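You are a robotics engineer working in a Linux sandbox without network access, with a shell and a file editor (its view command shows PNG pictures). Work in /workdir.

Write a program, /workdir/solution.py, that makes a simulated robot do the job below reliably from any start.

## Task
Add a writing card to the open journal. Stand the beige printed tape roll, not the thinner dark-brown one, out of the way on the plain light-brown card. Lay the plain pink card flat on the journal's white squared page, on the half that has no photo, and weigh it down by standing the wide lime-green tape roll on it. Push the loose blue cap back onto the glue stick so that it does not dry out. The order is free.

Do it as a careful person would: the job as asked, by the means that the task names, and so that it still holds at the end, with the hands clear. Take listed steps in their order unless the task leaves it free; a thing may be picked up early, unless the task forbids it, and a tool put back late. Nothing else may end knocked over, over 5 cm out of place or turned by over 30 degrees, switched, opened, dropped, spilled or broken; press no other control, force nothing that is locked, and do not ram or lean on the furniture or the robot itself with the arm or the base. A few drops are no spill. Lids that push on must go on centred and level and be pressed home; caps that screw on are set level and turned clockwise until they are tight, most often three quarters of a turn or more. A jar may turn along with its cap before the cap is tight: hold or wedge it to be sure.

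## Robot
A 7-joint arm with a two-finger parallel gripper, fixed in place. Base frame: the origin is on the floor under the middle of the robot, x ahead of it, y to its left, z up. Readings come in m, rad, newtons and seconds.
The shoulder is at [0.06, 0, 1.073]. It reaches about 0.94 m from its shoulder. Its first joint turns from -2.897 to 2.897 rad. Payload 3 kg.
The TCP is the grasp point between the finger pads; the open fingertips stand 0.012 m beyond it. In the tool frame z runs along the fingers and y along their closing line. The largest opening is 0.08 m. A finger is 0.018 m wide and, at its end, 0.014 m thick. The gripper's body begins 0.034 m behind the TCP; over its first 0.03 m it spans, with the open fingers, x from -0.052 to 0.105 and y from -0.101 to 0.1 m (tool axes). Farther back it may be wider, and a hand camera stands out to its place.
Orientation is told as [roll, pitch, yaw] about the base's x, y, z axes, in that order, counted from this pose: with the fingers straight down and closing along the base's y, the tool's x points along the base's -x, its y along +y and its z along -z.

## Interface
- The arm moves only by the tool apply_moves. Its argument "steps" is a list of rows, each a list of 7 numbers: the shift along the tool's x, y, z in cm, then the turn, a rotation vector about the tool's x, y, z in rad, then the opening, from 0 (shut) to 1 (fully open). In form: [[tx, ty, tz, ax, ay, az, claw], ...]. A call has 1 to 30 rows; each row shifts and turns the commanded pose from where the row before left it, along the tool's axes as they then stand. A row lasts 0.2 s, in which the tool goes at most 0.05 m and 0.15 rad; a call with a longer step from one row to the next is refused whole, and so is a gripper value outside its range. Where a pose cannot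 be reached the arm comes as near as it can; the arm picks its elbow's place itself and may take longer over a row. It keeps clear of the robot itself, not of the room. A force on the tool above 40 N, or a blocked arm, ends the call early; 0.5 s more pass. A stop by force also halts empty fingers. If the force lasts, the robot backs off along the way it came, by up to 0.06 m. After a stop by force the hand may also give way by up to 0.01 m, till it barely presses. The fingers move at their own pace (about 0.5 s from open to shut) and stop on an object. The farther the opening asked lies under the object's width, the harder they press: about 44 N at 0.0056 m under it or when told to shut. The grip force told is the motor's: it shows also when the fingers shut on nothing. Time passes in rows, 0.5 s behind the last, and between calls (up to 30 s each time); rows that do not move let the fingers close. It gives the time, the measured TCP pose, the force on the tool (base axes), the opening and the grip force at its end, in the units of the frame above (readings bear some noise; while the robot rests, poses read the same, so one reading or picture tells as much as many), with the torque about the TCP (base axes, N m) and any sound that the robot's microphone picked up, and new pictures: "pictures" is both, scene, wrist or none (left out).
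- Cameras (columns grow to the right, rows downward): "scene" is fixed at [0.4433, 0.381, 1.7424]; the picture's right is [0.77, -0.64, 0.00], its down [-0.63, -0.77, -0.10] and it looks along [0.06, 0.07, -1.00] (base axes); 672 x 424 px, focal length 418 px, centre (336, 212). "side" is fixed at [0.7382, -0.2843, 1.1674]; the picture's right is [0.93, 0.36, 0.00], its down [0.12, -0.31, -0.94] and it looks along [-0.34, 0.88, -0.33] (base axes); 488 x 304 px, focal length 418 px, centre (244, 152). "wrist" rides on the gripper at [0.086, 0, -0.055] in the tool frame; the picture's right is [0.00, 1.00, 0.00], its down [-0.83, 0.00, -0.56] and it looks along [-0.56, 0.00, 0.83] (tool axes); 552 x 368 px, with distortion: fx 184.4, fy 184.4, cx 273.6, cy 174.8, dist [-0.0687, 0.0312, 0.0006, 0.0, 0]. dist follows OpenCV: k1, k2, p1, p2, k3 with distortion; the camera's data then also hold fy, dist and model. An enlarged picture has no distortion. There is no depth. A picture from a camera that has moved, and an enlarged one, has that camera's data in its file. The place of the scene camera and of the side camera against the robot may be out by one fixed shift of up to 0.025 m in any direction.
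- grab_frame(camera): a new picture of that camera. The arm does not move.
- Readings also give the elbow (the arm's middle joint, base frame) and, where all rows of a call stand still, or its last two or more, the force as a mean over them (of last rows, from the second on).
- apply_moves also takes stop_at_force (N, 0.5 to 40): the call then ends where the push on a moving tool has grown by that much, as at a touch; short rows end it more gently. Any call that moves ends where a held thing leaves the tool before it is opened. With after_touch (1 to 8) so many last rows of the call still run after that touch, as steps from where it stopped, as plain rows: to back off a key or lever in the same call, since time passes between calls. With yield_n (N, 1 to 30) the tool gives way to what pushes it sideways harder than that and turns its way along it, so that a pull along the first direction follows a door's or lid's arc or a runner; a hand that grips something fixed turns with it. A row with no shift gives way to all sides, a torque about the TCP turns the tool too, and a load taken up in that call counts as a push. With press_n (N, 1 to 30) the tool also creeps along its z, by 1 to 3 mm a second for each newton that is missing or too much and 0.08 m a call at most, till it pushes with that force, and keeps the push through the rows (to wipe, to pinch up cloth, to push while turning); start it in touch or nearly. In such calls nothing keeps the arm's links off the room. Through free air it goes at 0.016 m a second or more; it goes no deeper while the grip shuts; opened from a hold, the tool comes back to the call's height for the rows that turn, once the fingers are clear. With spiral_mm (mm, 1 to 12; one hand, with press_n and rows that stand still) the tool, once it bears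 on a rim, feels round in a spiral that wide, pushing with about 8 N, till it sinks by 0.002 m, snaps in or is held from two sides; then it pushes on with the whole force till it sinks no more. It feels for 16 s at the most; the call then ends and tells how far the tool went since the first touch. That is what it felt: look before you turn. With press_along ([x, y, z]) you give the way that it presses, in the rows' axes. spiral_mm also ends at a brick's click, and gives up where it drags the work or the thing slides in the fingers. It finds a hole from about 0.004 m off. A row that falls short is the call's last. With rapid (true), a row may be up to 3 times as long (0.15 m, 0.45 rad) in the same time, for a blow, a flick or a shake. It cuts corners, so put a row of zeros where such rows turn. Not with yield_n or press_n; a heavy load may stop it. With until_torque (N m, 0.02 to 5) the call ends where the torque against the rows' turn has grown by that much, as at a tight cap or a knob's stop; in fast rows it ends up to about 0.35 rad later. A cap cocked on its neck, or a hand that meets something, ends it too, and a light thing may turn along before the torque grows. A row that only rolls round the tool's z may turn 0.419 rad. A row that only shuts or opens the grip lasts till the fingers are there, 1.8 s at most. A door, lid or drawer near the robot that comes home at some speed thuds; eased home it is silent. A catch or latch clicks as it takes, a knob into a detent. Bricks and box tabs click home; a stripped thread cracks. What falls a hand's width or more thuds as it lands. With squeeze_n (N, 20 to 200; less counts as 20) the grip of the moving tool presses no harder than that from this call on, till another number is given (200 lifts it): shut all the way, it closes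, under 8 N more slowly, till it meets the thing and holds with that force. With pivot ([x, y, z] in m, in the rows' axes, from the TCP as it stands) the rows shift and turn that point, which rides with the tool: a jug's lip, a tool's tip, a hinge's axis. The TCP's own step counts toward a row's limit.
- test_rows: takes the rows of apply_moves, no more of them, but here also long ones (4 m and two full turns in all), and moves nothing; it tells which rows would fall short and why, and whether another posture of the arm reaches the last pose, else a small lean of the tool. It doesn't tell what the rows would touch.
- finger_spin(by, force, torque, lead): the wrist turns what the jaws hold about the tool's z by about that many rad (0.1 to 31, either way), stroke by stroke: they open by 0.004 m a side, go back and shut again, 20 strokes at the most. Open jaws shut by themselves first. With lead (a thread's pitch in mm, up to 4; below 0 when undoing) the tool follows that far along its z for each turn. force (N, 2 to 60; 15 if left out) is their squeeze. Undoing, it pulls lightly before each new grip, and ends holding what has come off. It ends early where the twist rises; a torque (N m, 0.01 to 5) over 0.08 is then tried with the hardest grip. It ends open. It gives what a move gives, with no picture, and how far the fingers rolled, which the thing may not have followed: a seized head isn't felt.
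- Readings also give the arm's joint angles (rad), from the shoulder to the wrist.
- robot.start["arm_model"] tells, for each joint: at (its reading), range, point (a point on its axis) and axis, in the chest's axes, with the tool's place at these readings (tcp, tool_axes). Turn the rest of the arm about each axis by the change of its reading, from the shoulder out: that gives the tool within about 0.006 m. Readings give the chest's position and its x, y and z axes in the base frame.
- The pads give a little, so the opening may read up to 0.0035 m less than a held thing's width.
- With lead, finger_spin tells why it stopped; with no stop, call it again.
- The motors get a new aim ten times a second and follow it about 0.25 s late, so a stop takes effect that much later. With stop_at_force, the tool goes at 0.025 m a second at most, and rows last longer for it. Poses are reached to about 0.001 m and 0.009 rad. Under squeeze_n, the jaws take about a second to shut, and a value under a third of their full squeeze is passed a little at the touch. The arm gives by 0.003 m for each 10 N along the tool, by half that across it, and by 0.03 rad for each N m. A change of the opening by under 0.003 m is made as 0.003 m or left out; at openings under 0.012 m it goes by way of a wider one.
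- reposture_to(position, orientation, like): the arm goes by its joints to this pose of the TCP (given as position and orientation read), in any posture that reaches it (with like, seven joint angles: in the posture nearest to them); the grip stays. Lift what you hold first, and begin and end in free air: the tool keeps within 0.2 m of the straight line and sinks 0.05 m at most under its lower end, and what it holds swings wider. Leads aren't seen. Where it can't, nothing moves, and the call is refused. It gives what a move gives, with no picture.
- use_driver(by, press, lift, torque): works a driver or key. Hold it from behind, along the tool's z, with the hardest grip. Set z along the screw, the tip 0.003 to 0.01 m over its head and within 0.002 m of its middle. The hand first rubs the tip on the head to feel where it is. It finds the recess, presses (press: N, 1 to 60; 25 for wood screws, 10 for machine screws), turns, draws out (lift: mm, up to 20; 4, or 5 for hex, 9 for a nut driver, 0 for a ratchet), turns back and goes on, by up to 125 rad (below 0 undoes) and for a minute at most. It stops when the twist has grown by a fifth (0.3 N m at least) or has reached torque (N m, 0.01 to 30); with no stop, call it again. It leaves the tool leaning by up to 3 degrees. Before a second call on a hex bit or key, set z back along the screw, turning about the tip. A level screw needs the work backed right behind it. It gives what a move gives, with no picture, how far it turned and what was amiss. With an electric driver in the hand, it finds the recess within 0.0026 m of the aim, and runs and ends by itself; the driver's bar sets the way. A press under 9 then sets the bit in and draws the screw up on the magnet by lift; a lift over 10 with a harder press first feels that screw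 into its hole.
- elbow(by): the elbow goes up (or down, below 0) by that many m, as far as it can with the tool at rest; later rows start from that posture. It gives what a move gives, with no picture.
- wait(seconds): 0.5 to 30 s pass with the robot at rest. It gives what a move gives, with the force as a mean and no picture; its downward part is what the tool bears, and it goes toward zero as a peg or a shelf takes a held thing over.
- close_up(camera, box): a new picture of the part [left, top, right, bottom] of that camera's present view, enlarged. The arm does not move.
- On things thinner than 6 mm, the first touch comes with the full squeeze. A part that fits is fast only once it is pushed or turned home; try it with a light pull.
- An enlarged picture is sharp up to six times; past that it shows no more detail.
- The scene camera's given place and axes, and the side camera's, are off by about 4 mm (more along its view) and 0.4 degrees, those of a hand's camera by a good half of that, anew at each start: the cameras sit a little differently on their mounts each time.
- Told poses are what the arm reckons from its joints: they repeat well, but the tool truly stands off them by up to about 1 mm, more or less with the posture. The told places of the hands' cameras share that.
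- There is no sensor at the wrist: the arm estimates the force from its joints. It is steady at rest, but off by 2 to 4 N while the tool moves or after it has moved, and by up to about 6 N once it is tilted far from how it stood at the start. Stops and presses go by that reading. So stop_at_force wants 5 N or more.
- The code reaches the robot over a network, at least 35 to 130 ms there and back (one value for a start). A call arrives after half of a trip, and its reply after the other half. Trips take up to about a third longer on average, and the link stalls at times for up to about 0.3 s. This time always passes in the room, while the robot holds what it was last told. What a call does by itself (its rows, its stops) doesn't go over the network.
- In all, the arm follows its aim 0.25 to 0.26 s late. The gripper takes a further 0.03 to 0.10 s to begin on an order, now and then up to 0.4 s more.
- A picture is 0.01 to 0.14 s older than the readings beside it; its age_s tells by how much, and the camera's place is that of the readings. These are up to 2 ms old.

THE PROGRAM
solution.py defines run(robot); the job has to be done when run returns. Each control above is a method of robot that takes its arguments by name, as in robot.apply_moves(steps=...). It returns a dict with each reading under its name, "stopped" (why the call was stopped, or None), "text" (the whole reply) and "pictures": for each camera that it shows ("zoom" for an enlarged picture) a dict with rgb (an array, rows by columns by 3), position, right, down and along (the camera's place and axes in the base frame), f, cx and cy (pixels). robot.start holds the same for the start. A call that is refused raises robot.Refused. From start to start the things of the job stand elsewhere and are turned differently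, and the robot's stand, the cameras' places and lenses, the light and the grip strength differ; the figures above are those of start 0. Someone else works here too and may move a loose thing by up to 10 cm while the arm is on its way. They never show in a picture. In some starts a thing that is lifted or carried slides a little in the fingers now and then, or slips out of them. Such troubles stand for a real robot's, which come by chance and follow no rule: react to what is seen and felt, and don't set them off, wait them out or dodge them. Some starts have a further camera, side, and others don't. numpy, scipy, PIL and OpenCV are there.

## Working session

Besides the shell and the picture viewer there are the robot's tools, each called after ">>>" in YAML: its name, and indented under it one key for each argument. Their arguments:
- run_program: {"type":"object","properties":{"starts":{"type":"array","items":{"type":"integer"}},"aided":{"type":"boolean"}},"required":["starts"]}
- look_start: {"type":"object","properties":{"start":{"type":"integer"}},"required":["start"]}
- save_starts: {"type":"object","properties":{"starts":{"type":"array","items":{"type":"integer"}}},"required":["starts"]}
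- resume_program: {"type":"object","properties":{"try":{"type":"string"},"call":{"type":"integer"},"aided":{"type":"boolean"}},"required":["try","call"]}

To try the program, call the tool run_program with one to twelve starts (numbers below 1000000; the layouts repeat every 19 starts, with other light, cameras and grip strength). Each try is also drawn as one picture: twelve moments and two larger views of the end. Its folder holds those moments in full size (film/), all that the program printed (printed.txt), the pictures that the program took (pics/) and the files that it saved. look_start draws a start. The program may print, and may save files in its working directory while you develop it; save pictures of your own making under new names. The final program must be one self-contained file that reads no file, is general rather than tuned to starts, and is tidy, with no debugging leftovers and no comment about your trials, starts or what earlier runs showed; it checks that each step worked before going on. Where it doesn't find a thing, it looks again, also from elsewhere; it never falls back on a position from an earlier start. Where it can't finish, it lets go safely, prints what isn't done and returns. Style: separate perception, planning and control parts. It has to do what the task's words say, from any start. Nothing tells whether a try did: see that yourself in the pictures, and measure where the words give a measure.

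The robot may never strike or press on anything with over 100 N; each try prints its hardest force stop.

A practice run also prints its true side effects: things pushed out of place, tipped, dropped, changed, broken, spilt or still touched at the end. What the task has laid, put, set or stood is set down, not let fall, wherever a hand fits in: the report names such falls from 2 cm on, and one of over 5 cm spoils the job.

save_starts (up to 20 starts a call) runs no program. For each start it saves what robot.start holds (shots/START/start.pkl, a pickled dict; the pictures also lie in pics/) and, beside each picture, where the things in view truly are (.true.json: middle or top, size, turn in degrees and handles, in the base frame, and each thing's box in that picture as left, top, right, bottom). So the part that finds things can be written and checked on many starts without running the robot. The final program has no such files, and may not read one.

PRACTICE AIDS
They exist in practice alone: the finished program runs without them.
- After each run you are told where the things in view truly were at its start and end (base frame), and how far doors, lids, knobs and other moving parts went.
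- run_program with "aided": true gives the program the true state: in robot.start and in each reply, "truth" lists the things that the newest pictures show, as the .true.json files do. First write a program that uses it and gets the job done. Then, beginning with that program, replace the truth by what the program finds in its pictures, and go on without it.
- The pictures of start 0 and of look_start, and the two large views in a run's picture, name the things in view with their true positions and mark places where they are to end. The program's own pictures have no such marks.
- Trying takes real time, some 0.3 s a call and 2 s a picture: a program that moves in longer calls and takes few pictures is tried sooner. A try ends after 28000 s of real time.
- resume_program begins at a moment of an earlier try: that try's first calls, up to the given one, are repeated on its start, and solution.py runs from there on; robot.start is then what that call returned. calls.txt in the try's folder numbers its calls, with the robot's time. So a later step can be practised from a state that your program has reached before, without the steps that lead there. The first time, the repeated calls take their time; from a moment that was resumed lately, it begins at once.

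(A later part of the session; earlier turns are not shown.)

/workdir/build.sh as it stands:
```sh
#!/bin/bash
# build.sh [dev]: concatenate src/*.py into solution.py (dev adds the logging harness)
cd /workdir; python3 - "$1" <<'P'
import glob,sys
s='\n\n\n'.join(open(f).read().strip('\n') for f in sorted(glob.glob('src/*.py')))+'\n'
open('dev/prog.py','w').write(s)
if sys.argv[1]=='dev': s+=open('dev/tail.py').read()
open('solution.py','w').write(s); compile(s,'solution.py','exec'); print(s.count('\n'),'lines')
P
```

```bash
cd /workdir && grep -n "capped stick\|TRUE glue" runs/047_start14/log.txt | tail -22; echo; grep -n "capped stick\|TRUE glue" runs/047_start6/log.txt | tail -12; ./build.sh; awk 'length>120' solution.py; python3 -c "import solution"; grep -n -i "start [0-9]\|trial\|debug\|open(\"\|pickle\|TODO\|truth" solution.py; python3 -m pyflakes solution.py 2>&1 | head
```

```text
246:   TRUE glue cap [0.297, -0.649, 0.858] 178.0 0
251:   TRUE glue cap [0.297, -0.649, 0.83] 178.0 0
255:   TRUE glue cap [0.299, -0.653, 0.829] 178.0 1
258:   TRUE glue stic [0.297, -0.649, 0.791] 51.0 1
259:   TRUE glue cap [0.297, -0.649, 0.829] 178.0 1
263:locate capped stick
265:  #210 SEE capped stick [ 0.2966 -0.6485  0.7502] 112.1 score 0.99  err [-0.4  0.5]
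266:locate capped stick
269:  #213 SEE capped stick [ 0.2964 -0.6489  0.7502] 111.7 score 0.98  err [-0.6  0.1]
270:plan_move capped stick
272:take capped stick
274:  #215 SEE capped stick [ 0.297  -0.6487  0.7502] 111.7 score 0.98  err [0.  0.3]
276:  #217 SEE capped stick [ 0.2967 -0.6493  0.7502] 111.7 score 0.98  err [-0.3 -0.3]
279:   TRUE glue stic [0.399, -0.588, 0.794] 51.0 1
280:   TRUE glue cap [0.399, -0.588, 0.833] 177.0 1
282:set_down capped stick
284:   TRUE glue stic [0.399, -0.588, 0.791] 51.0 1
285:   TRUE glue cap [0.399, -0.589, 0.83] 177.0 1
289:locate capped stick
291:  #226 SEE capped stick [ 0.3999 -0.5879  0.7502] 122.5 score 0.99  err [-0.1  0.1]
292:locate capped stick
295:  #229 SEE capped stick [ 0.3998 -0.5877  0.7502] 121.3 score 0.99  err [-0.2  0.3]

249:take capped stick
251:  #177 SEE capped stick [ 0.3234 -0.7285  0.7508] 110.7 score 0.97  err [ 1.4 -0.5]
253:  #179 SEE capped stick [ 0.3228 -0.7286  0.7508] 110.7 score 0.97  err [ 0.8 -0.6]
256:   TRUE glue stic [0.406, -0.643, 0.793] -10.0 1
257:   TRUE glue cap [0.406, -0.643, 0.832] 171.0 1
259:set_down capped stick
261:   TRUE glue stic [0.406, -0.643, 0.791] -11.0 0
262:   TRUE glue cap [0.406, -0.643, 0.829] 170.0 1
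266:locate capped stick
268:  #188 SEE capped stick [ 0.4073 -0.6433  0.7508] 119.1 score 0.98  err [ 1.3 -0.3]
269:locate capped stick
272:  #191 SEE capped stick [ 0.4069 -0.6437  0.7508] 118.7 score 0.98  err [ 0.9 -0.7]
1798 lines
python3.13: No module named pyflakes
```

```bash
cd /workdir && sed -n 1,580p solution.py
```

```text
"""Add a writing card to the open journal and cap the glue stick.

Parts: geometry, perception (pictures -> places of things), planning (places ->
poses and routes), control (poses -> robot calls) and the job itself.
Lengths are in metres and angles in radians, in the robot's base frame.
"""
import math
from collections import namedtuple

import cv2
import numpy as np
from scipy.optimize import least_squares
from scipy.spatial.transform import Rotation

Cylinder = namedtuple("Cylinder", "radius height")

DESK_HEIGHT = 0.75                      # nominal; the hand measures it by touch
CARD_LENGTH, CARD_WIDTH = 0.102, 0.076
PAGE_HEIGHT = 0.004                     # of the squared page over the desk
PHOTO_LENGTH, PHOTO_WIDTH = 0.100, 0.074
PHOTO_OFFSET, PHOTO_TURN = 0.103, -0.028    # the photo against the middle of the free half
BORE_RADIUS = 0.015                     # of the tape rolls
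CAP_RIMS = (0.0125, 0.0119)             # the radii of the cap's chamfered rims, below and above
STICK_SHOULDER = 0.065                  # the cap's rim rests here when it is home
STICK_BANDS = (0.013, 0.060)            # the dark label lies between these heights
CYLINDERS = {"beige roll": Cylinder(0.023, 0.025), "lime roll": Cylinder(0.0275, 0.032),
             "cap": Cylinder(0.0131, 0.028), "glue stick": Cylinder(0.0131, 0.081),
             "capped stick": Cylinder(0.0131, 0.093)}
JOURNAL = np.array([(-0.06, -0.165), (0.165, 0.055)])   # its corners, from the middle of the free half

FINGERTIP = 0.0125                      # beyond the TCP
MAX_OPENING = 0.08
UP = np.array([0.0, 0.0, 1.0])


class Setback(Exception):
    """A step did not go as planned; it may be tried again."""


class NotFound(Setback):
    """A thing is nowhere to be seen."""


class NoRoom(Setback):
    """The hand cannot get at a thing."""


SETBACKS = (Setback, LookupError, ValueError)       # also a thing that was never seen, or a fit that fails


# ---------------------------------------------------------------- geometry

Pose = namedtuple("Pose", "position axes")
FINGERS_DOWN = np.diag([-1.0, 1.0, -1.0])


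def turn(vector):
    return Rotation.from_rotvec(np.asarray(vector, float)).as_matrix()


def turn_between(axes_from, axes_to):
    """The rotation vector, in the first axes, that leads to the second."""
    return Rotation.from_matrix(axes_from.T @ axes_to).as_rotvec()


def heading(angle):
    return np.array([math.cos(angle), math.sin(angle), 0.0])


def bearing(vector):
    return math.atan2(vector[1], vector[0])


def wrap(angle, period=2 * math.pi):
    return (angle + period / 2) % period - period / 2


def gap(a, b):
    """Level distance between two points."""
    return math.hypot(a[0] - b[0], a[1] - b[1])


def at_height(point, z):
    return np.array([point[0], point[1], z])


def ramp(value, zero, one):
    return np.clip((value - zero) / (one - zero), 0.0, 1.0)


def grid(xs, ys, zs=(0.0,)):
    return np.stack(np.meshgrid(xs, ys, zs, indexing="ij"), -1).reshape(-1, 3)


def arcs(radii, heights, first=-180, last=165, count=24):
    """Points on level circles round the z axis, between two angles given in degrees."""
    r, z, a = grid(radii, heights, np.radians(np.linspace(first, last, count))).T
    return np.stack([r * np.cos(a), r * np.sin(a), z], -1)


def rim(length, width, count=7):
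    """Points round a level rectangle and their outward normals."""
    s = np.linspace(-0.42, 0.42, count)
    ends, sides = grid([-length / 2, length / 2], s * width), grid(s * length, [-width / 2, width / 2])
    return np.vstack([ends, sides]), np.vstack([np.sign(ends) * [1, 0, 0], np.sign(sides) * [0, 1, 0]])


def ball(centre, radius):
    return centre + radius * np.vstack([np.eye(3), -np.eye(3)])


def placed(points, position, yaw):
    """Local points, turned about z and shifted; position and yaw may be arrays of many places."""
    cos, sin = np.cos(yaw)[..., None], np.sin(yaw)[..., None]
    x, y, z = points.T
    turned = np.stack([cos * x - sin * y, sin * x + cos * y, z + 0 * cos], -1)
    return turned + np.asarray(position)[..., None, :]


# ---------------------------------------------------------------- perception

Sighting = namedtuple("Sighting", "position yaw score lying", defaults=[False])     # position: the middle of the foot
Shape = namedtuple("Shape", "parts seed symmetry")          # symmetry None: round, it faces the camera
Edge = namedtuple("Edge", "point inward")                   # the desk's near edge


class View:
    """A picture with its camera model, and its colours as they differ from the desk's."""

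    def __init__(self, picture, shift=(0.0, 0.0, 0.0), blockers=()):
        self.rgb = np.asarray(picture["rgb"])
        self.height, self.width = self.rgb.shape[:2]
        self.origin = np.asarray(picture["position"], float) + shift
        self.axes = np.array([picture["right"], picture["down"], picture["along"]], float)
        self.focal = np.array([picture["f"], picture.get("fy", picture["f"])], float)
        self.centre = np.array([picture["cx"], picture["cy"]], float) - 0.5
        self.dist = np.zeros(5) if picture.get("dist") is None else np.asarray(picture["dist"], float)
        self.clear = np.ones((self.height, self.width), np.float32)
        for points in blockers:
            ahead = points[(points - self.origin) @ self.axes[2] > 0.01]
            if len(ahead) > 2:
                pixels = np.clip(self.project(ahead), -3000, 3000).astype(np.int32)
                cv2.fillConvexPoly(self.clear, cv2.convexHull(pixels), 0.0)
        self.light, self.red, self.yellow = self._against_desk()
        self._colours = {}

    def _against_desk(self):
        """Log brightness, red-green and yellow-blue, each less the value of the bare desk nearby."""
        r, g, b = np.moveaxis(np.log(cv2.GaussianBlur(self.rgb.astype(np.float32), (0, 0), 0.6) + 6), -1, 0)
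        tones = np.dstack([(r + g + b) / 3, r - g, (r + g) / 2 - b])
        small = cv2.resize(tones, None, fx=0.25, fy=0.25, interpolation=cv2.INTER_AREA)
        light, red, yellow = np.moveaxis(small, -1, 0)
        rough = cv2.morphologyEx(light, cv2.MORPH_GRADIENT, np.ones((3, 3), np.uint8))
        usable = (rough < 0.12) & (light < 5.5) & (cv2.resize(self.clear, light.shape[::-1]) > 0.99)
        greyness = np.exp(-((red - 0.05) / 0.2) ** 2 - ((yellow - 0.12) / 0.3) ** 2)
        votes, reds, yellows = np.histogram2d(red.ravel(), yellow.ravel(), 60, [(-0.5, 0.7)] * 2,
                                              weights=(usable * greyness * np.exp(light)).ravel())
        i, j = np.unravel_index(cv2.GaussianBlur(votes, (0, 0), 1.0).argmax(), votes.shape)
        desk = np.zeros_like(small) + np.float32([0, reds[i] + 0.01, yellows[j] + 0.01])
        for _ in range(3):
            alike = usable & (np.abs(red - desk[..., 1]) < 0.05) & (np.abs(yellow - desk[..., 2]) < 0.08)
            weight = (alike & (light > desk[..., 0] - 0.25)).astype(np.float32)[..., None] + 1e-12
            sums = np.dstack([small * weight, weight])
            sums = cv2.GaussianBlur(sums, (0, 0), 5) + 0.02 * cv2.GaussianBlur(sums, (0, 0), 16) \
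                + 1e-4 * sums.mean((0, 1))
            desk = sums[..., :3] / sums[..., 3:]
        return np.moveaxis(tones - cv2.resize(desk, (self.width, self.height)), -1, 0).copy()

    def colour(self, name):
        if name not in self._colours:
            if name.startswith("not "):
                self._colours[name] = 1 - self.colour(name[4:])
            else:
                self._colours[name] = COLOURS[name](self.light, self.red, self.yellow).astype(np.float32)
        return self._colours[name]

    def project(self, points):
        """Pixels of points in the base frame; those behind the lens land far outside the picture."""
        local = (np.asarray(points, float) - self.origin) @ self.axes.T
        x, y = np.moveaxis(np.clip(local[..., :2] / np.maximum(local[..., 2:], 1e-3), -9, 9), -1, 0)
        if self.dist.any():
            k1, k2, p1, p2, k3 = self.dist
            r2 = x * x + y * y
            gain = 1 + r2 * (k1 + r2 * (k2 + r2 * k3))
            x, y = (x * gain + 2 * p1 * x * y + p2 * (r2 + 2 * x * x),
                    y * gain + p1 * (r2 + 2 * y * y) + 2 * p2 * x * y)
        return np.where(local[..., 2:] > 1e-3, np.stack([x, y], -1) * self.focal + self.centre, -1e4)

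    @staticmethod
    def read(image, pixels):
        """The image's values at a 2-D array of pixels; 0 outside it."""
        pixels = pixels.astype(np.float32)
        return cv2.remap(image, pixels[..., 0], pixels[..., 1], cv2.INTER_LINEAR)


COLOURS = {
    "pink": lambda v, r, y: ramp(r, .06, .12) * ramp(r, .55, .4) * ramp(r - y, -.12, -.02) * ramp(v, -1.1, -.7),
    "tan": lambda v, r, y: ramp(y, .2, .34) * ramp(r, .07, .14) * ramp(y - r, .03, .12) * ramp(v, -1.5, -1.1),
    "beige": lambda v, r, y: ramp(y, .14, .28) * ramp(r, -.02, .04) * ramp(v, -1.8, -1.3),
    "lime": lambda v, r, y: ramp(y, .3, .55) * ramp(r, .08, 0),
    "blue": lambda v, r, y: ramp(y, -.18, -.38) * ramp(r, -.1, -.3),
    "dark": lambda v, r, y: ramp(v, -.45, -.85),
    "hole": lambda v, r, y: np.maximum(ramp(v, -.35, -.75) * ramp(y, .42, .25), ramp(v, -1.2, -1.6) * ramp(y, .9, .6)),
    "bluish": lambda v, r, y: ramp(y + r, -.06, -.4) * ramp(v, -.15, -.4),
    "grey": lambda v, r, y: (.6 + .4 * ramp(v, -.1, -.5)) * ramp(np.hypot(r, y), .5, .25),
    "desk": lambda v, r, y: ramp(np.hypot(r, .7 * y), .17, .09) * ramp(v, -1.15, -.7),
    "paper": lambda v, r, y: ramp(np.hypot(r, .7 * (y + .08)), .17, .1) * ramp(v, -.6, -.3),
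    "paper or pink": lambda v, r, y: np.maximum(COLOURS["paper"](v, r, y), COLOURS["pink"](v, r, y)),
    "bright": lambda v, r, y: ramp(np.hypot(r, y), .15, .3) * ramp(v, -1.2, -.8),
}


def around(colour, cylinder, power, margins=(0.003, 0.007)):
    """Parts just outside the outline of a standing cylinder seen from +x: before, behind, left and right."""
    radii, heights = cylinder.radius + np.array(margins), np.linspace(0, cylinder.height, 4)
    return [(colour, points, power) for points in (
        arcs(radii, [0], -60, 60, 5), arcs(radii, [cylinder.height], 120, 240, 5),
        arcs(radii, heights, 90, 90, 1), arcs(radii, heights, -90, -90, 1))]


def flank(cylinder, heights):
    return arcs([cylinder.radius], heights, -55, 55, 5)


def card_shape(colour):
    points, normals = rim(CARD_LENGTH, CARD_WIDTH)
    inside = np.vstack([points - margin * normals for margin in (0.002, 0.006, 0.018)])
    outside = np.vstack([points + margin * normals for margin in (0.002, 0.007)])
    return Shape([(colour, inside, 1.5), ("not " + colour, outside, 1.5)], (colour, [0, 0.028, 0]), math.pi)


def roll_shape(roll, top_colour, flank_colour):
    top = arcs([BORE_RADIUS + 0.002, roll.radius - 0.002], [roll.height], count=11, last=147)
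    bore = arcs([0.005, BORE_RADIUS - 0.004], [roll.height], count=8, last=135)
    return Shape([(top_colour, top, 2), ("hole", bore, 1.2),
                  (flank_colour, flank(roll, np.array([0.2, 0.5, 0.8]) * roll.height), 0.3),
                  *around("not " + top_colour, roll, 0.08, (0.002, 0.004))],
                 (top_colour, [0, roll.radius - 0.005, roll.height]), None)


def cap_shape(cap):
    top = arcs([0.005, cap.radius - 0.002], [cap.height], count=8, last=135)
    return Shape([("blue", np.vstack([top, flank(cap, [0.003, 0.01, 0.018, 0.025])]), 1.2),
                  *around("not blue", cap, 0.4, (0.002, 0.005)), *around("desk", cap, 0.25, (0.005, 0.012))],
                 ("blue", [cap.radius - 0.003, 0, cap.height - 0.006]), None)


def stick_shape(stick):
    """Two blue bands with a grey or black label between them, under a pale tip."""
    foot, band = np.array([0.003, 0.009]), np.array([0.061, 0.063])
    beside = arcs([stick.radius + 0.004, stick.radius + 0.009], np.r_[foot, band], -90, 90, 2)
    tip = arcs([0.002, 0.006], [stick.height], count=4, last=90)
    return Shape([("bluish", flank(stick, foot), 0.8), ("bluish", flank(stick, band), 0.8),
                  ("grey", flank(stick, np.linspace(0.018, 0.053, 5)), 1), ("desk", tip, 0.7),
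                  ("not blue", beside, 2), *around("desk", stick, 0.08, (0.004, 0.012))],
                 ("bluish", [stick.radius, 0, 0.006]), None)


def capped_shape(stick):
    """A blue foot and a blue head with the label between them."""
    foot, head = np.array([0.003, 0.009]), np.linspace(0.062, 0.09, 8)
    beside = arcs([stick.radius + 0.004, stick.radius + 0.009], np.r_[foot, head], -90, 90, 2)
    return Shape([("bluish", flank(stick, foot), 0.8), ("bluish", flank(stick, head), 2),
                  ("not blue", flank(stick, np.linspace(0.018, 0.053, 5)), 1), ("not blue", beside, 2),
                  *around("not blue", stick, 0.3)], ("bluish", [stick.radius, 0, 0.006]), None)


def page_shape():
    """The journal about the middle of its free half page; x points to the photo, y away from the spine."""
    middle = np.array([PHOTO_OFFSET, 0, PAGE_HEIGHT])
    photo = middle + grid(np.linspace(-0.045, 0.045, 7), np.linspace(-0.032, 0.032, 5))
    margins = [middle + grid(np.linspace(-0.045, 0.045, 7), [side * (PHOTO_WIDTH / 2 + 0.004)]) for side in (-1, 1)]
    free = grid(np.linspace(-0.04, 0.046, 7), np.linspace(-0.042, 0.042, 5), [PAGE_HEIGHT])
    facing = grid(np.linspace(-0.038, 0.14, 7), [-0.06, -0.095, -0.13], [PAGE_HEIGHT])
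    beyond = grid([-0.08], np.linspace(-0.13, 0.04, 7))
    return Shape([("dark", photo, 1), *[("paper", margin, 0.4) for margin in margins], ("paper or pink", free, 0.7),
                  ("bright", facing, 0.5), ("desk", beyond, 0.5)], ("dark", middle), 2 * math.pi)


SHAPES = {"pink card": card_shape("pink"), "brown card": card_shape("tan"), "page": page_shape(),
          "beige roll": roll_shape(CYLINDERS["beige roll"], "tan", "beige"),
          "lime roll": roll_shape(CYLINDERS["lime roll"], "lime", "lime"),
          "cap": cap_shape(CYLINDERS["cap"]), "glue stick": stick_shape(CYLINDERS["glue stick"]),
          "capped stick": capped_shape(CYLINDERS["capped stick"])}


def shape_yaws(view, shape, positions, yaws):
    if shape.symmetry:
        return yaws
    return np.arctan2(view.origin[1] - positions[:, 1], view.origin[0] - positions[:, 0])


def shape_scores(view, shape, positions, yaws):
    """How well the shape fits at each of many places, from 0 to 1; hidden points count as doubtful."""
    yaws = shape_yaws(view, shape, positions, yaws)
    scores = np.ones(len(positions))
    for first in range(0, len(positions), 5000):
        batch = slice(first, first + 5000)
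        for colour, points, power in shape.parts:
            pixels = view.project(placed(points, positions[batch], yaws[batch]))
            clear = view.read(view.clear, pixels)
            support = view.read(view.colour(colour), pixels) * clear + 0.3 * (1 - clear)
            scores[batch] *= (0.02 + 0.98 * support.mean(1)) ** power
    return scores


def find_shape(view, shape, centre, radius, allowed=None, count=1):
    """The best places for a shape within a radius of a centre and at its height, best first."""
    step = 0.008 if shape.symmetry else 0.004
    span = np.arange(-radius, radius + step / 2, step)
    spots = grid(span, span)
    spots = spots[np.hypot(spots[:, 0], spots[:, 1]) <= radius] + centre
    if allowed is not None:
        spots = spots[allowed(spots)]
    seed_colour, seed_point = shape.seed
    seed_image = cv2.dilate(view.colour(seed_colour) * view.clear, np.ones((3, 3), np.uint8))
    places = []
    for yaw in np.arange(0, shape.symmetry or 0.1, math.pi / 18):
        yaws = shape_yaws(view, shape, spots, np.full(len(spots), yaw))
        u, v = np.rint(view.project(placed(np.array([seed_point], float), spots, yaws)[:, 0])).astype(int).T
        hit = (u >= 0) & (v >= 0) & (u < view.width) & (v < view.height)
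        hit[hit] = seed_image[v[hit], u[hit]] > 0.4
        places.append(np.column_stack([spots[hit], yaws[hit]]))
    places = np.vstack(places)
    sketch = shape._replace(parts=[(colour, points[::3], power) for colour, points, power in shape.parts])
    scores = shape_scores(view, sketch, places[:, :3], places[:, 3])
    found = []
    while len(found) < count + 3 and len(scores) and scores.max() > 0:
        best = places[scores.argmax()]
        scores[np.hypot(*(places[:, :2] - best[:2]).T) < 0.025] = 0
        found.append(climb(view, shape, best, step))
    found.sort(key=lambda sighting: -sighting.score)
    return [s for i, s in enumerate(found) if all(gap(s.position, t.position) > 0.02 for t in found[:i])][:count]


def climb(view, shape, place, step):
    """Improve a place (x, y, z, yaw) on ever finer grids."""
    offsets = np.linspace(-1, 1, 5)
    moves = grid(offsets, offsets, offsets * 20 if shape.symmetry else [0.0])
    moves = np.insert(moves, 2, 0.0, axis=1)
    for size in (step, step / 2, step / 4):
        places = place + moves * size
        scores = shape_scores(view, shape, places[:, :3], places[:, 3])
        place = np.average(places, 0, np.exp((scores / scores.max() - 1) / 0.01))
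    return Sighting(place[:3], place[3], scores.max())


Piece = namedtuple("Piece", "image points normals tangents")    # of an outline; the image is brighter inside


def find_edges(view, piece, reach):
    """Near each point of a piece: the edge's pixel, its normal in the picture, its sureness; whether it is in view."""
    offsets = np.linspace(-1, 1, 41)
    normals = np.cross(piece.tangents, piece.points - view.origin)
    normals *= (np.sign((normals * piece.normals).sum(1)) / np.linalg.norm(normals, axis=1))[:, None]
    pixels = view.project(piece.points[:, None] + reach * offsets[:, None] * normals[:, None])
    drops = -np.gradient(cv2.GaussianBlur(view.read(piece.image, pixels), (7, 1), 1.2), axis=1)
    peak = (drops * (1 - 0.5 * offsets ** 2)).argmax(1)
    strength = drops[np.arange(len(peak)), peak]
    crest = np.maximum(drops - 0.5 * strength[:, None], 0) * (np.abs(np.arange(41) - peak[:, None]) < 9)
    edge = piece.points + reach * ((crest @ offsets) / (crest.sum(1) + 1e-9))[:, None] * normals
    along = view.project(edge + 1e-3 * piece.tangents) - view.project(edge)
    across = along[:, ::-1] * [1, -1] / (np.linalg.norm(along, axis=1, keepdims=True) + 1e-9)
    seen = view.read(view.clear, pixels).min(1) > 0.99
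    typical = max(np.percentile(strength[seen], 70), 0.005) if seen.any() else 1.0
    return view.project(edge), across, seen * ramp(strength / typical, 0.15, 0.6), seen


def fit_outline(view, outline, guess, reaches, pull=1.0):
    """Adjust a model's numbers till its outline(numbers), a list of pieces, lies on the picture's edges.

    pull holds each number to its guess (pixels per unit). Returns the numbers and the
    share of the visible outline that lies on an edge."""
    numbers = guess = np.array(guess, float)
    distance = np.linalg.norm(outline(guess)[0].points.mean(0) - view.origin)
    slack = 1 + 0.0003 * view.focal[0] / distance       # pixels by which a true edge may miss the model
    for reach in reaches:
        found = [find_edges(view, piece, reach) for piece in outline(numbers)]
        targets, across, weights, seen = (np.concatenate(column) for column in zip(*found))

        def misses(values):
            pixels = view.project(np.vstack([piece.points for piece in outline(values)]))
            return ((pixels - targets) * across).sum(1)

        numbers = least_squares(lambda values: np.r_[misses(values) * weights, (values - guess) * pull], numbers,
                                loss="soft_l1", f_scale=slack / 4, x_scale=1e-3).x
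    return numbers, float(weights @ (np.abs(misses(numbers)) < slack) / max(seen.sum(), 0.5 * len(seen)))


def level_piece(image, points, normals, position, yaw):
    normals = placed(normals, np.zeros(3), yaw)
    return Piece(image, placed(points, position, yaw), normals, np.cross(UP, normals))


def fit_card(view, sighting, image, free_height=False):
    """A card's place from its edges; with free_height its distance follows from its size."""
    points, normals = rim(CARD_LENGTH, CARD_WIDTH, 12)
    numbers, share = fit_outline(view, lambda n: [level_piece(image, points, normals, n[:3], n[3])],
                                 [*sighting.position, sighting.yaw], (0.007, 0.004, 0.003),
                                 np.array([1, 1, 1 if free_height else 1e5, 1]))
    return Sighting(numbers[:3], numbers[3], sighting.score), share


def fit_page(view, sighting):
    """The free half page's place from the rim of the photo on the other half."""
    points, normals = rim(PHOTO_LENGTH, PHOTO_WIDTH, 10)
    dark, z = -view.light, sighting.position[2]

    def outline(n):
        middle = at_height(n, z + PAGE_HEIGHT) + PHOTO_OFFSET * heading(n[2])
        return [level_piece(dark, points, normals, middle, n[2] + PHOTO_TURN)]

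    numbers, share = fit_outline(view, outline, [*sighting.position[:2], sighting.yaw], (0.008, 0.005, 0.003))
    return Sighting(at_height(numbers, z), numbers[2], sighting.score), share


def fit_roll(view, sighting, roll):
    """A tape roll's place from the rim of its bore, the far rim of its top and the near rim of its foot."""
    bore, dull = arcs([1.0], [0]), -(view.light + view.yellow)

    def outline(n):
        front = facing(view, Pose(at_height(n, sighting.position[2]), np.eye(3)))
        return [level_piece(dull, (BORE_RADIUS + n[2]) * bore, bore, front.position + roll.height * UP, 0.0),
                rim_piece(view.yellow, front, roll.radius, roll.height, 1, 180),
                rim_piece(view.yellow, front, roll.radius, 0, -1)]

    numbers, share = fit_outline(view, outline, [*sighting.position[:2], 0], (0.005, 0.003, 0.002),
                                 np.array([300, 300, 2000]))
    return sighting._replace(position=at_height(numbers, sighting.position[2])), share


def fit_stick(view, sighting):
    """A standing glue stick's place from the rims of its two blue bands."""
    blue, radius = -(view.red + view.yellow), CYLINDERS["glue stick"].radius

    def outline(n):
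        frame = facing(view, Pose(at_height(n, sighting.position[2]), np.eye(3)))
        return [rim_piece(blue, frame, radius, height, way)
                for height, way in ((0, -1), (STICK_BANDS[0], 1), (STICK_BANDS[1], -1))]

    numbers, share = fit_outline(view, outline, sighting.position[:2], (0.004, 0.002, 0.0015))
    return sighting._replace(position=at_height(numbers, sighting.position[2])), share


def cap_frame(cap):
    """The frame of one end of the cap; z runs along the cap: upwards, or along the yaw if it lies."""
    if not cap.lying:
        return Pose(cap.position, np.eye(3))
    radius, height = CYLINDERS["cap"]
    axes = turn(cap.yaw * UP) @ turn([0, math.pi / 2, 0])
    return Pose(cap.position + radius * UP - height / 2 * axes[:, 2], axes)


def fit_cap(view, cap):
    """The place of a standing or a lying cap from its outline; its yaw is told towards the camera."""
    blue, (radius, height) = np.tanh(-1.5 * (view.red + view.yellow)), CYLINDERS["cap"]
    deep, front = blue - 0.4 * view.light, bearing(view.origin - cap.position)
    cap = cap._replace(yaw=front + wrap(cap.yaw - front, math.pi))
    shows_end = (view.origin - cap_frame(cap).position) @ cap_frame(cap).axes[:, 2] > height

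    def moved(n):
        return cap._replace(position=at_height(n, cap.position[2]), yaw=n[2])

    def outline(n):
        frame = facing(view, cap_frame(moved(n)))
        return [rim_piece(blue, frame, CAP_RIMS[0], 0, -1),
                rim_piece(blue, frame, CAP_RIMS[1], height, 1, 180 if shows_end else 0),
                side_piece(view, deep, frame, radius + n[3], 0.001, height - 0.003)]

    numbers, share = fit_outline(view, outline, [*cap.position[:2], cap.yaw, 0], (0.007, 0.004, 0.002, 0.0015),
                                 np.array([1, 1, 1, 500]))
    return moved(numbers), share


def fit_loose_cap(view, cap):
    """The place of the cap, which is taken to stand unless a lying one fits clearly."""
    fits = [fit_cap(view, cap._replace(lying=False))]
    if fits[0][1] < 0.93:
        fits += [fit_cap(view, cap._replace(yaw=yaw, lying=True)) for yaw in np.arange(8) * math.pi / 8]
    return max((fit for fit in fits if fit[1] > 0.78 or not fit[0].lying), key=lambda fit: fit[1])


def shows_bore(view, cap):
    """Whether the end of the cap that faces the camera is its open one: a bright rim round a darker hollow."""
    frame = cap_frame(cap)
    rings = frame.position + arcs([0.009, 0.0116], [CYLINDERS["cap"].height]) @ frame.axes.T
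    hollow, border = view.read(view.light, view.project(rings).reshape(2, -1, 2))
    return np.median(border - hollow) > 0.25


def fit_held_cap(view, frame):
    """Where the rim of the cap in the fingers is: it was gripped a little off the frame, or has slid along it."""
    blue, height = -(view.red + view.yellow), CYLINDERS["cap"].height

    def outline(n):
        front = facing(view, Pose(frame.position + frame.axes @ n, frame.axes))
        return [rim_piece(blue, front, CAP_RIMS[0], 0, -1), rim_piece(blue, front, CAP_RIMS[1], height, 1, 180),
                rim_piece(view.light, front, CAP_RIMS[1], height, -1)]

    fits = []
    for pull, doubt in (([1, 1, 1e5], 0.0), ([1e5, 1, 1], 0.12)):
        numbers, _ = fit_outline(view, lambda n: outline(n)[:1], np.zeros(3), (0.007, 0.003, 0.0015), np.array(pull))
        numbers, share = fit_outline(view, outline, numbers, (0.0015, 0.001), np.array([1, 1, 2000]))
        fits.append((frame.position + frame.axes @ numbers, share - doubt))
    return max(fits, key=lambda fit: fit[1])


def facing(view, frame):
    """A cylinder's frame, turned about its axis till x points to the camera."""
    return Pose(frame.position, frame.axes @ turn(bearing((view.origin - frame.position) @ frame.axes) * UP))


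def framed_piece(image, frame, points, normals, tangents):
    return Piece(image, frame.position + points @ frame.axes.T, normals @ frame.axes.T, tangents @ frame.axes.T)


def rim_piece(image, frame, radius, height, way, middle=0):
    """An arc of a cylinder's rim round an angle in degrees; way is 1 if the image is brighter below it, else -1."""
    points = arcs([radius], [height], middle - 65, middle + 65, 15)
    return framed_piece(image, frame, points, 0 * points + way * UP, np.cross(UP, points) / radius)


def side_piece(view, image, frame, radius, low, high):
    """The two lines along which the camera's rays graze a cylinder."""
    distance = (view.origin - frame.position) @ frame.axes[:, 0]
    graze = math.degrees(math.acos(np.clip(radius / distance, 0, 0.99)))
    points = arcs([radius], np.linspace(low, high, 10), -graze, graze, 2)
    return framed_piece(image, frame, points, points * [1, 1, 0] / radius, 0 * points + UP)


def find_desk_edge(view, desk):
    """The straight border, facing the robot, between the desk's colour and the floor's."""
    angles, distances, _ = grid(np.radians(np.arange(-180, 180, 2)), np.arange(0.1, 0.6, 0.01)).T
    feet = np.stack([distances * np.cos(angles), distances * np.sin(angles), desk + 0 * angles], -1)
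    sides = [view.project(placed(grid([offset], np.linspace(-0.8, 0.8, 33)), feet, angles))
             for offset in (-0.015, 0.015, 0.05)]
    outer, inner, farther = (view.read(view.colour("desk"), pixels) for pixels in sides)
    seen = view.read(view.clear, sides[0]) * view.read(view.clear, sides[1])
    best = (seen * (np.minimum(inner, farther) - outer)).sum(1).argmax()
    return Edge(feet[best], heading(angles[best]))


def fit_desk_edge(view, edge, near, span):
    """The edge, refined within a span to both sides of a point; the camera must be over the desk."""
    foot = near - ((near - edge.point) @ edge.inward) * edge.inward
    foot[2] = edge.point[2]
    points = grid([0.0], np.linspace(-span, span, 40))
    image = view.colour("desk") + 0.5 * view.light
    numbers, share = fit_outline(
        view, lambda n: [level_piece(image, points, 0 * points + [-1, 0, 0], foot + n[0] * edge.inward, n[1])],
        [0.0, bearing(edge.inward)], (0.045, 0.02, 0.008, 0.004))
    return Edge(foot + numbers[0] * edge.inward, heading(numbers[1])), share


def refine(view, name, sighting):
    """A sighting made exact by the thing's edges, and the share of them that was found."""
    if name == "page":
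        return fit_page(view, sighting)
    if name.endswith("card"):
        return fit_card(view, sighting, view.red if name == "pink card" else view.yellow)
    if name.endswith("roll"):
        return fit_roll(view, sighting, CYLINDERS[name])
    if name.endswith("stick"):
        return fit_stick(view, sighting)
    return fit_loose_cap(view, sighting)


def hand_blockers(pose, opening, held=None):
    """Convex parts of the hand, and of a held cylinder, that hide things from a camera."""
    parts = [grid([-0.03, 0.022], np.linspace(-0.105, 0.105, 9), [-0.034, -0.04])]
    for side in (-1, 1):
        tip = grid([-0.011, 0.011], side * (opening / 2 + np.array([-0.001, 0.016])), [0.0145, -0.008])
        root = grid([-0.013, 0.013], side * (opening / 2 + np.array([0.004, 0.032])), [-0.034])
        parts.append(np.vstack([tip, root]))
    if held is not None:
        parts.append(arcs([held.radius + 0.006], [-0.02, held.height]))
    return [pose.position + part @ pose.axes.T for part in parts]


# ---------------------------------------------------------------- planning
```

```bash
cd /workdir && cp solution.py dev/clean_v2.py && md5sum solution.py
```

```text
b6b7e420685711092b86b5e730a69f94  solution.py
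```

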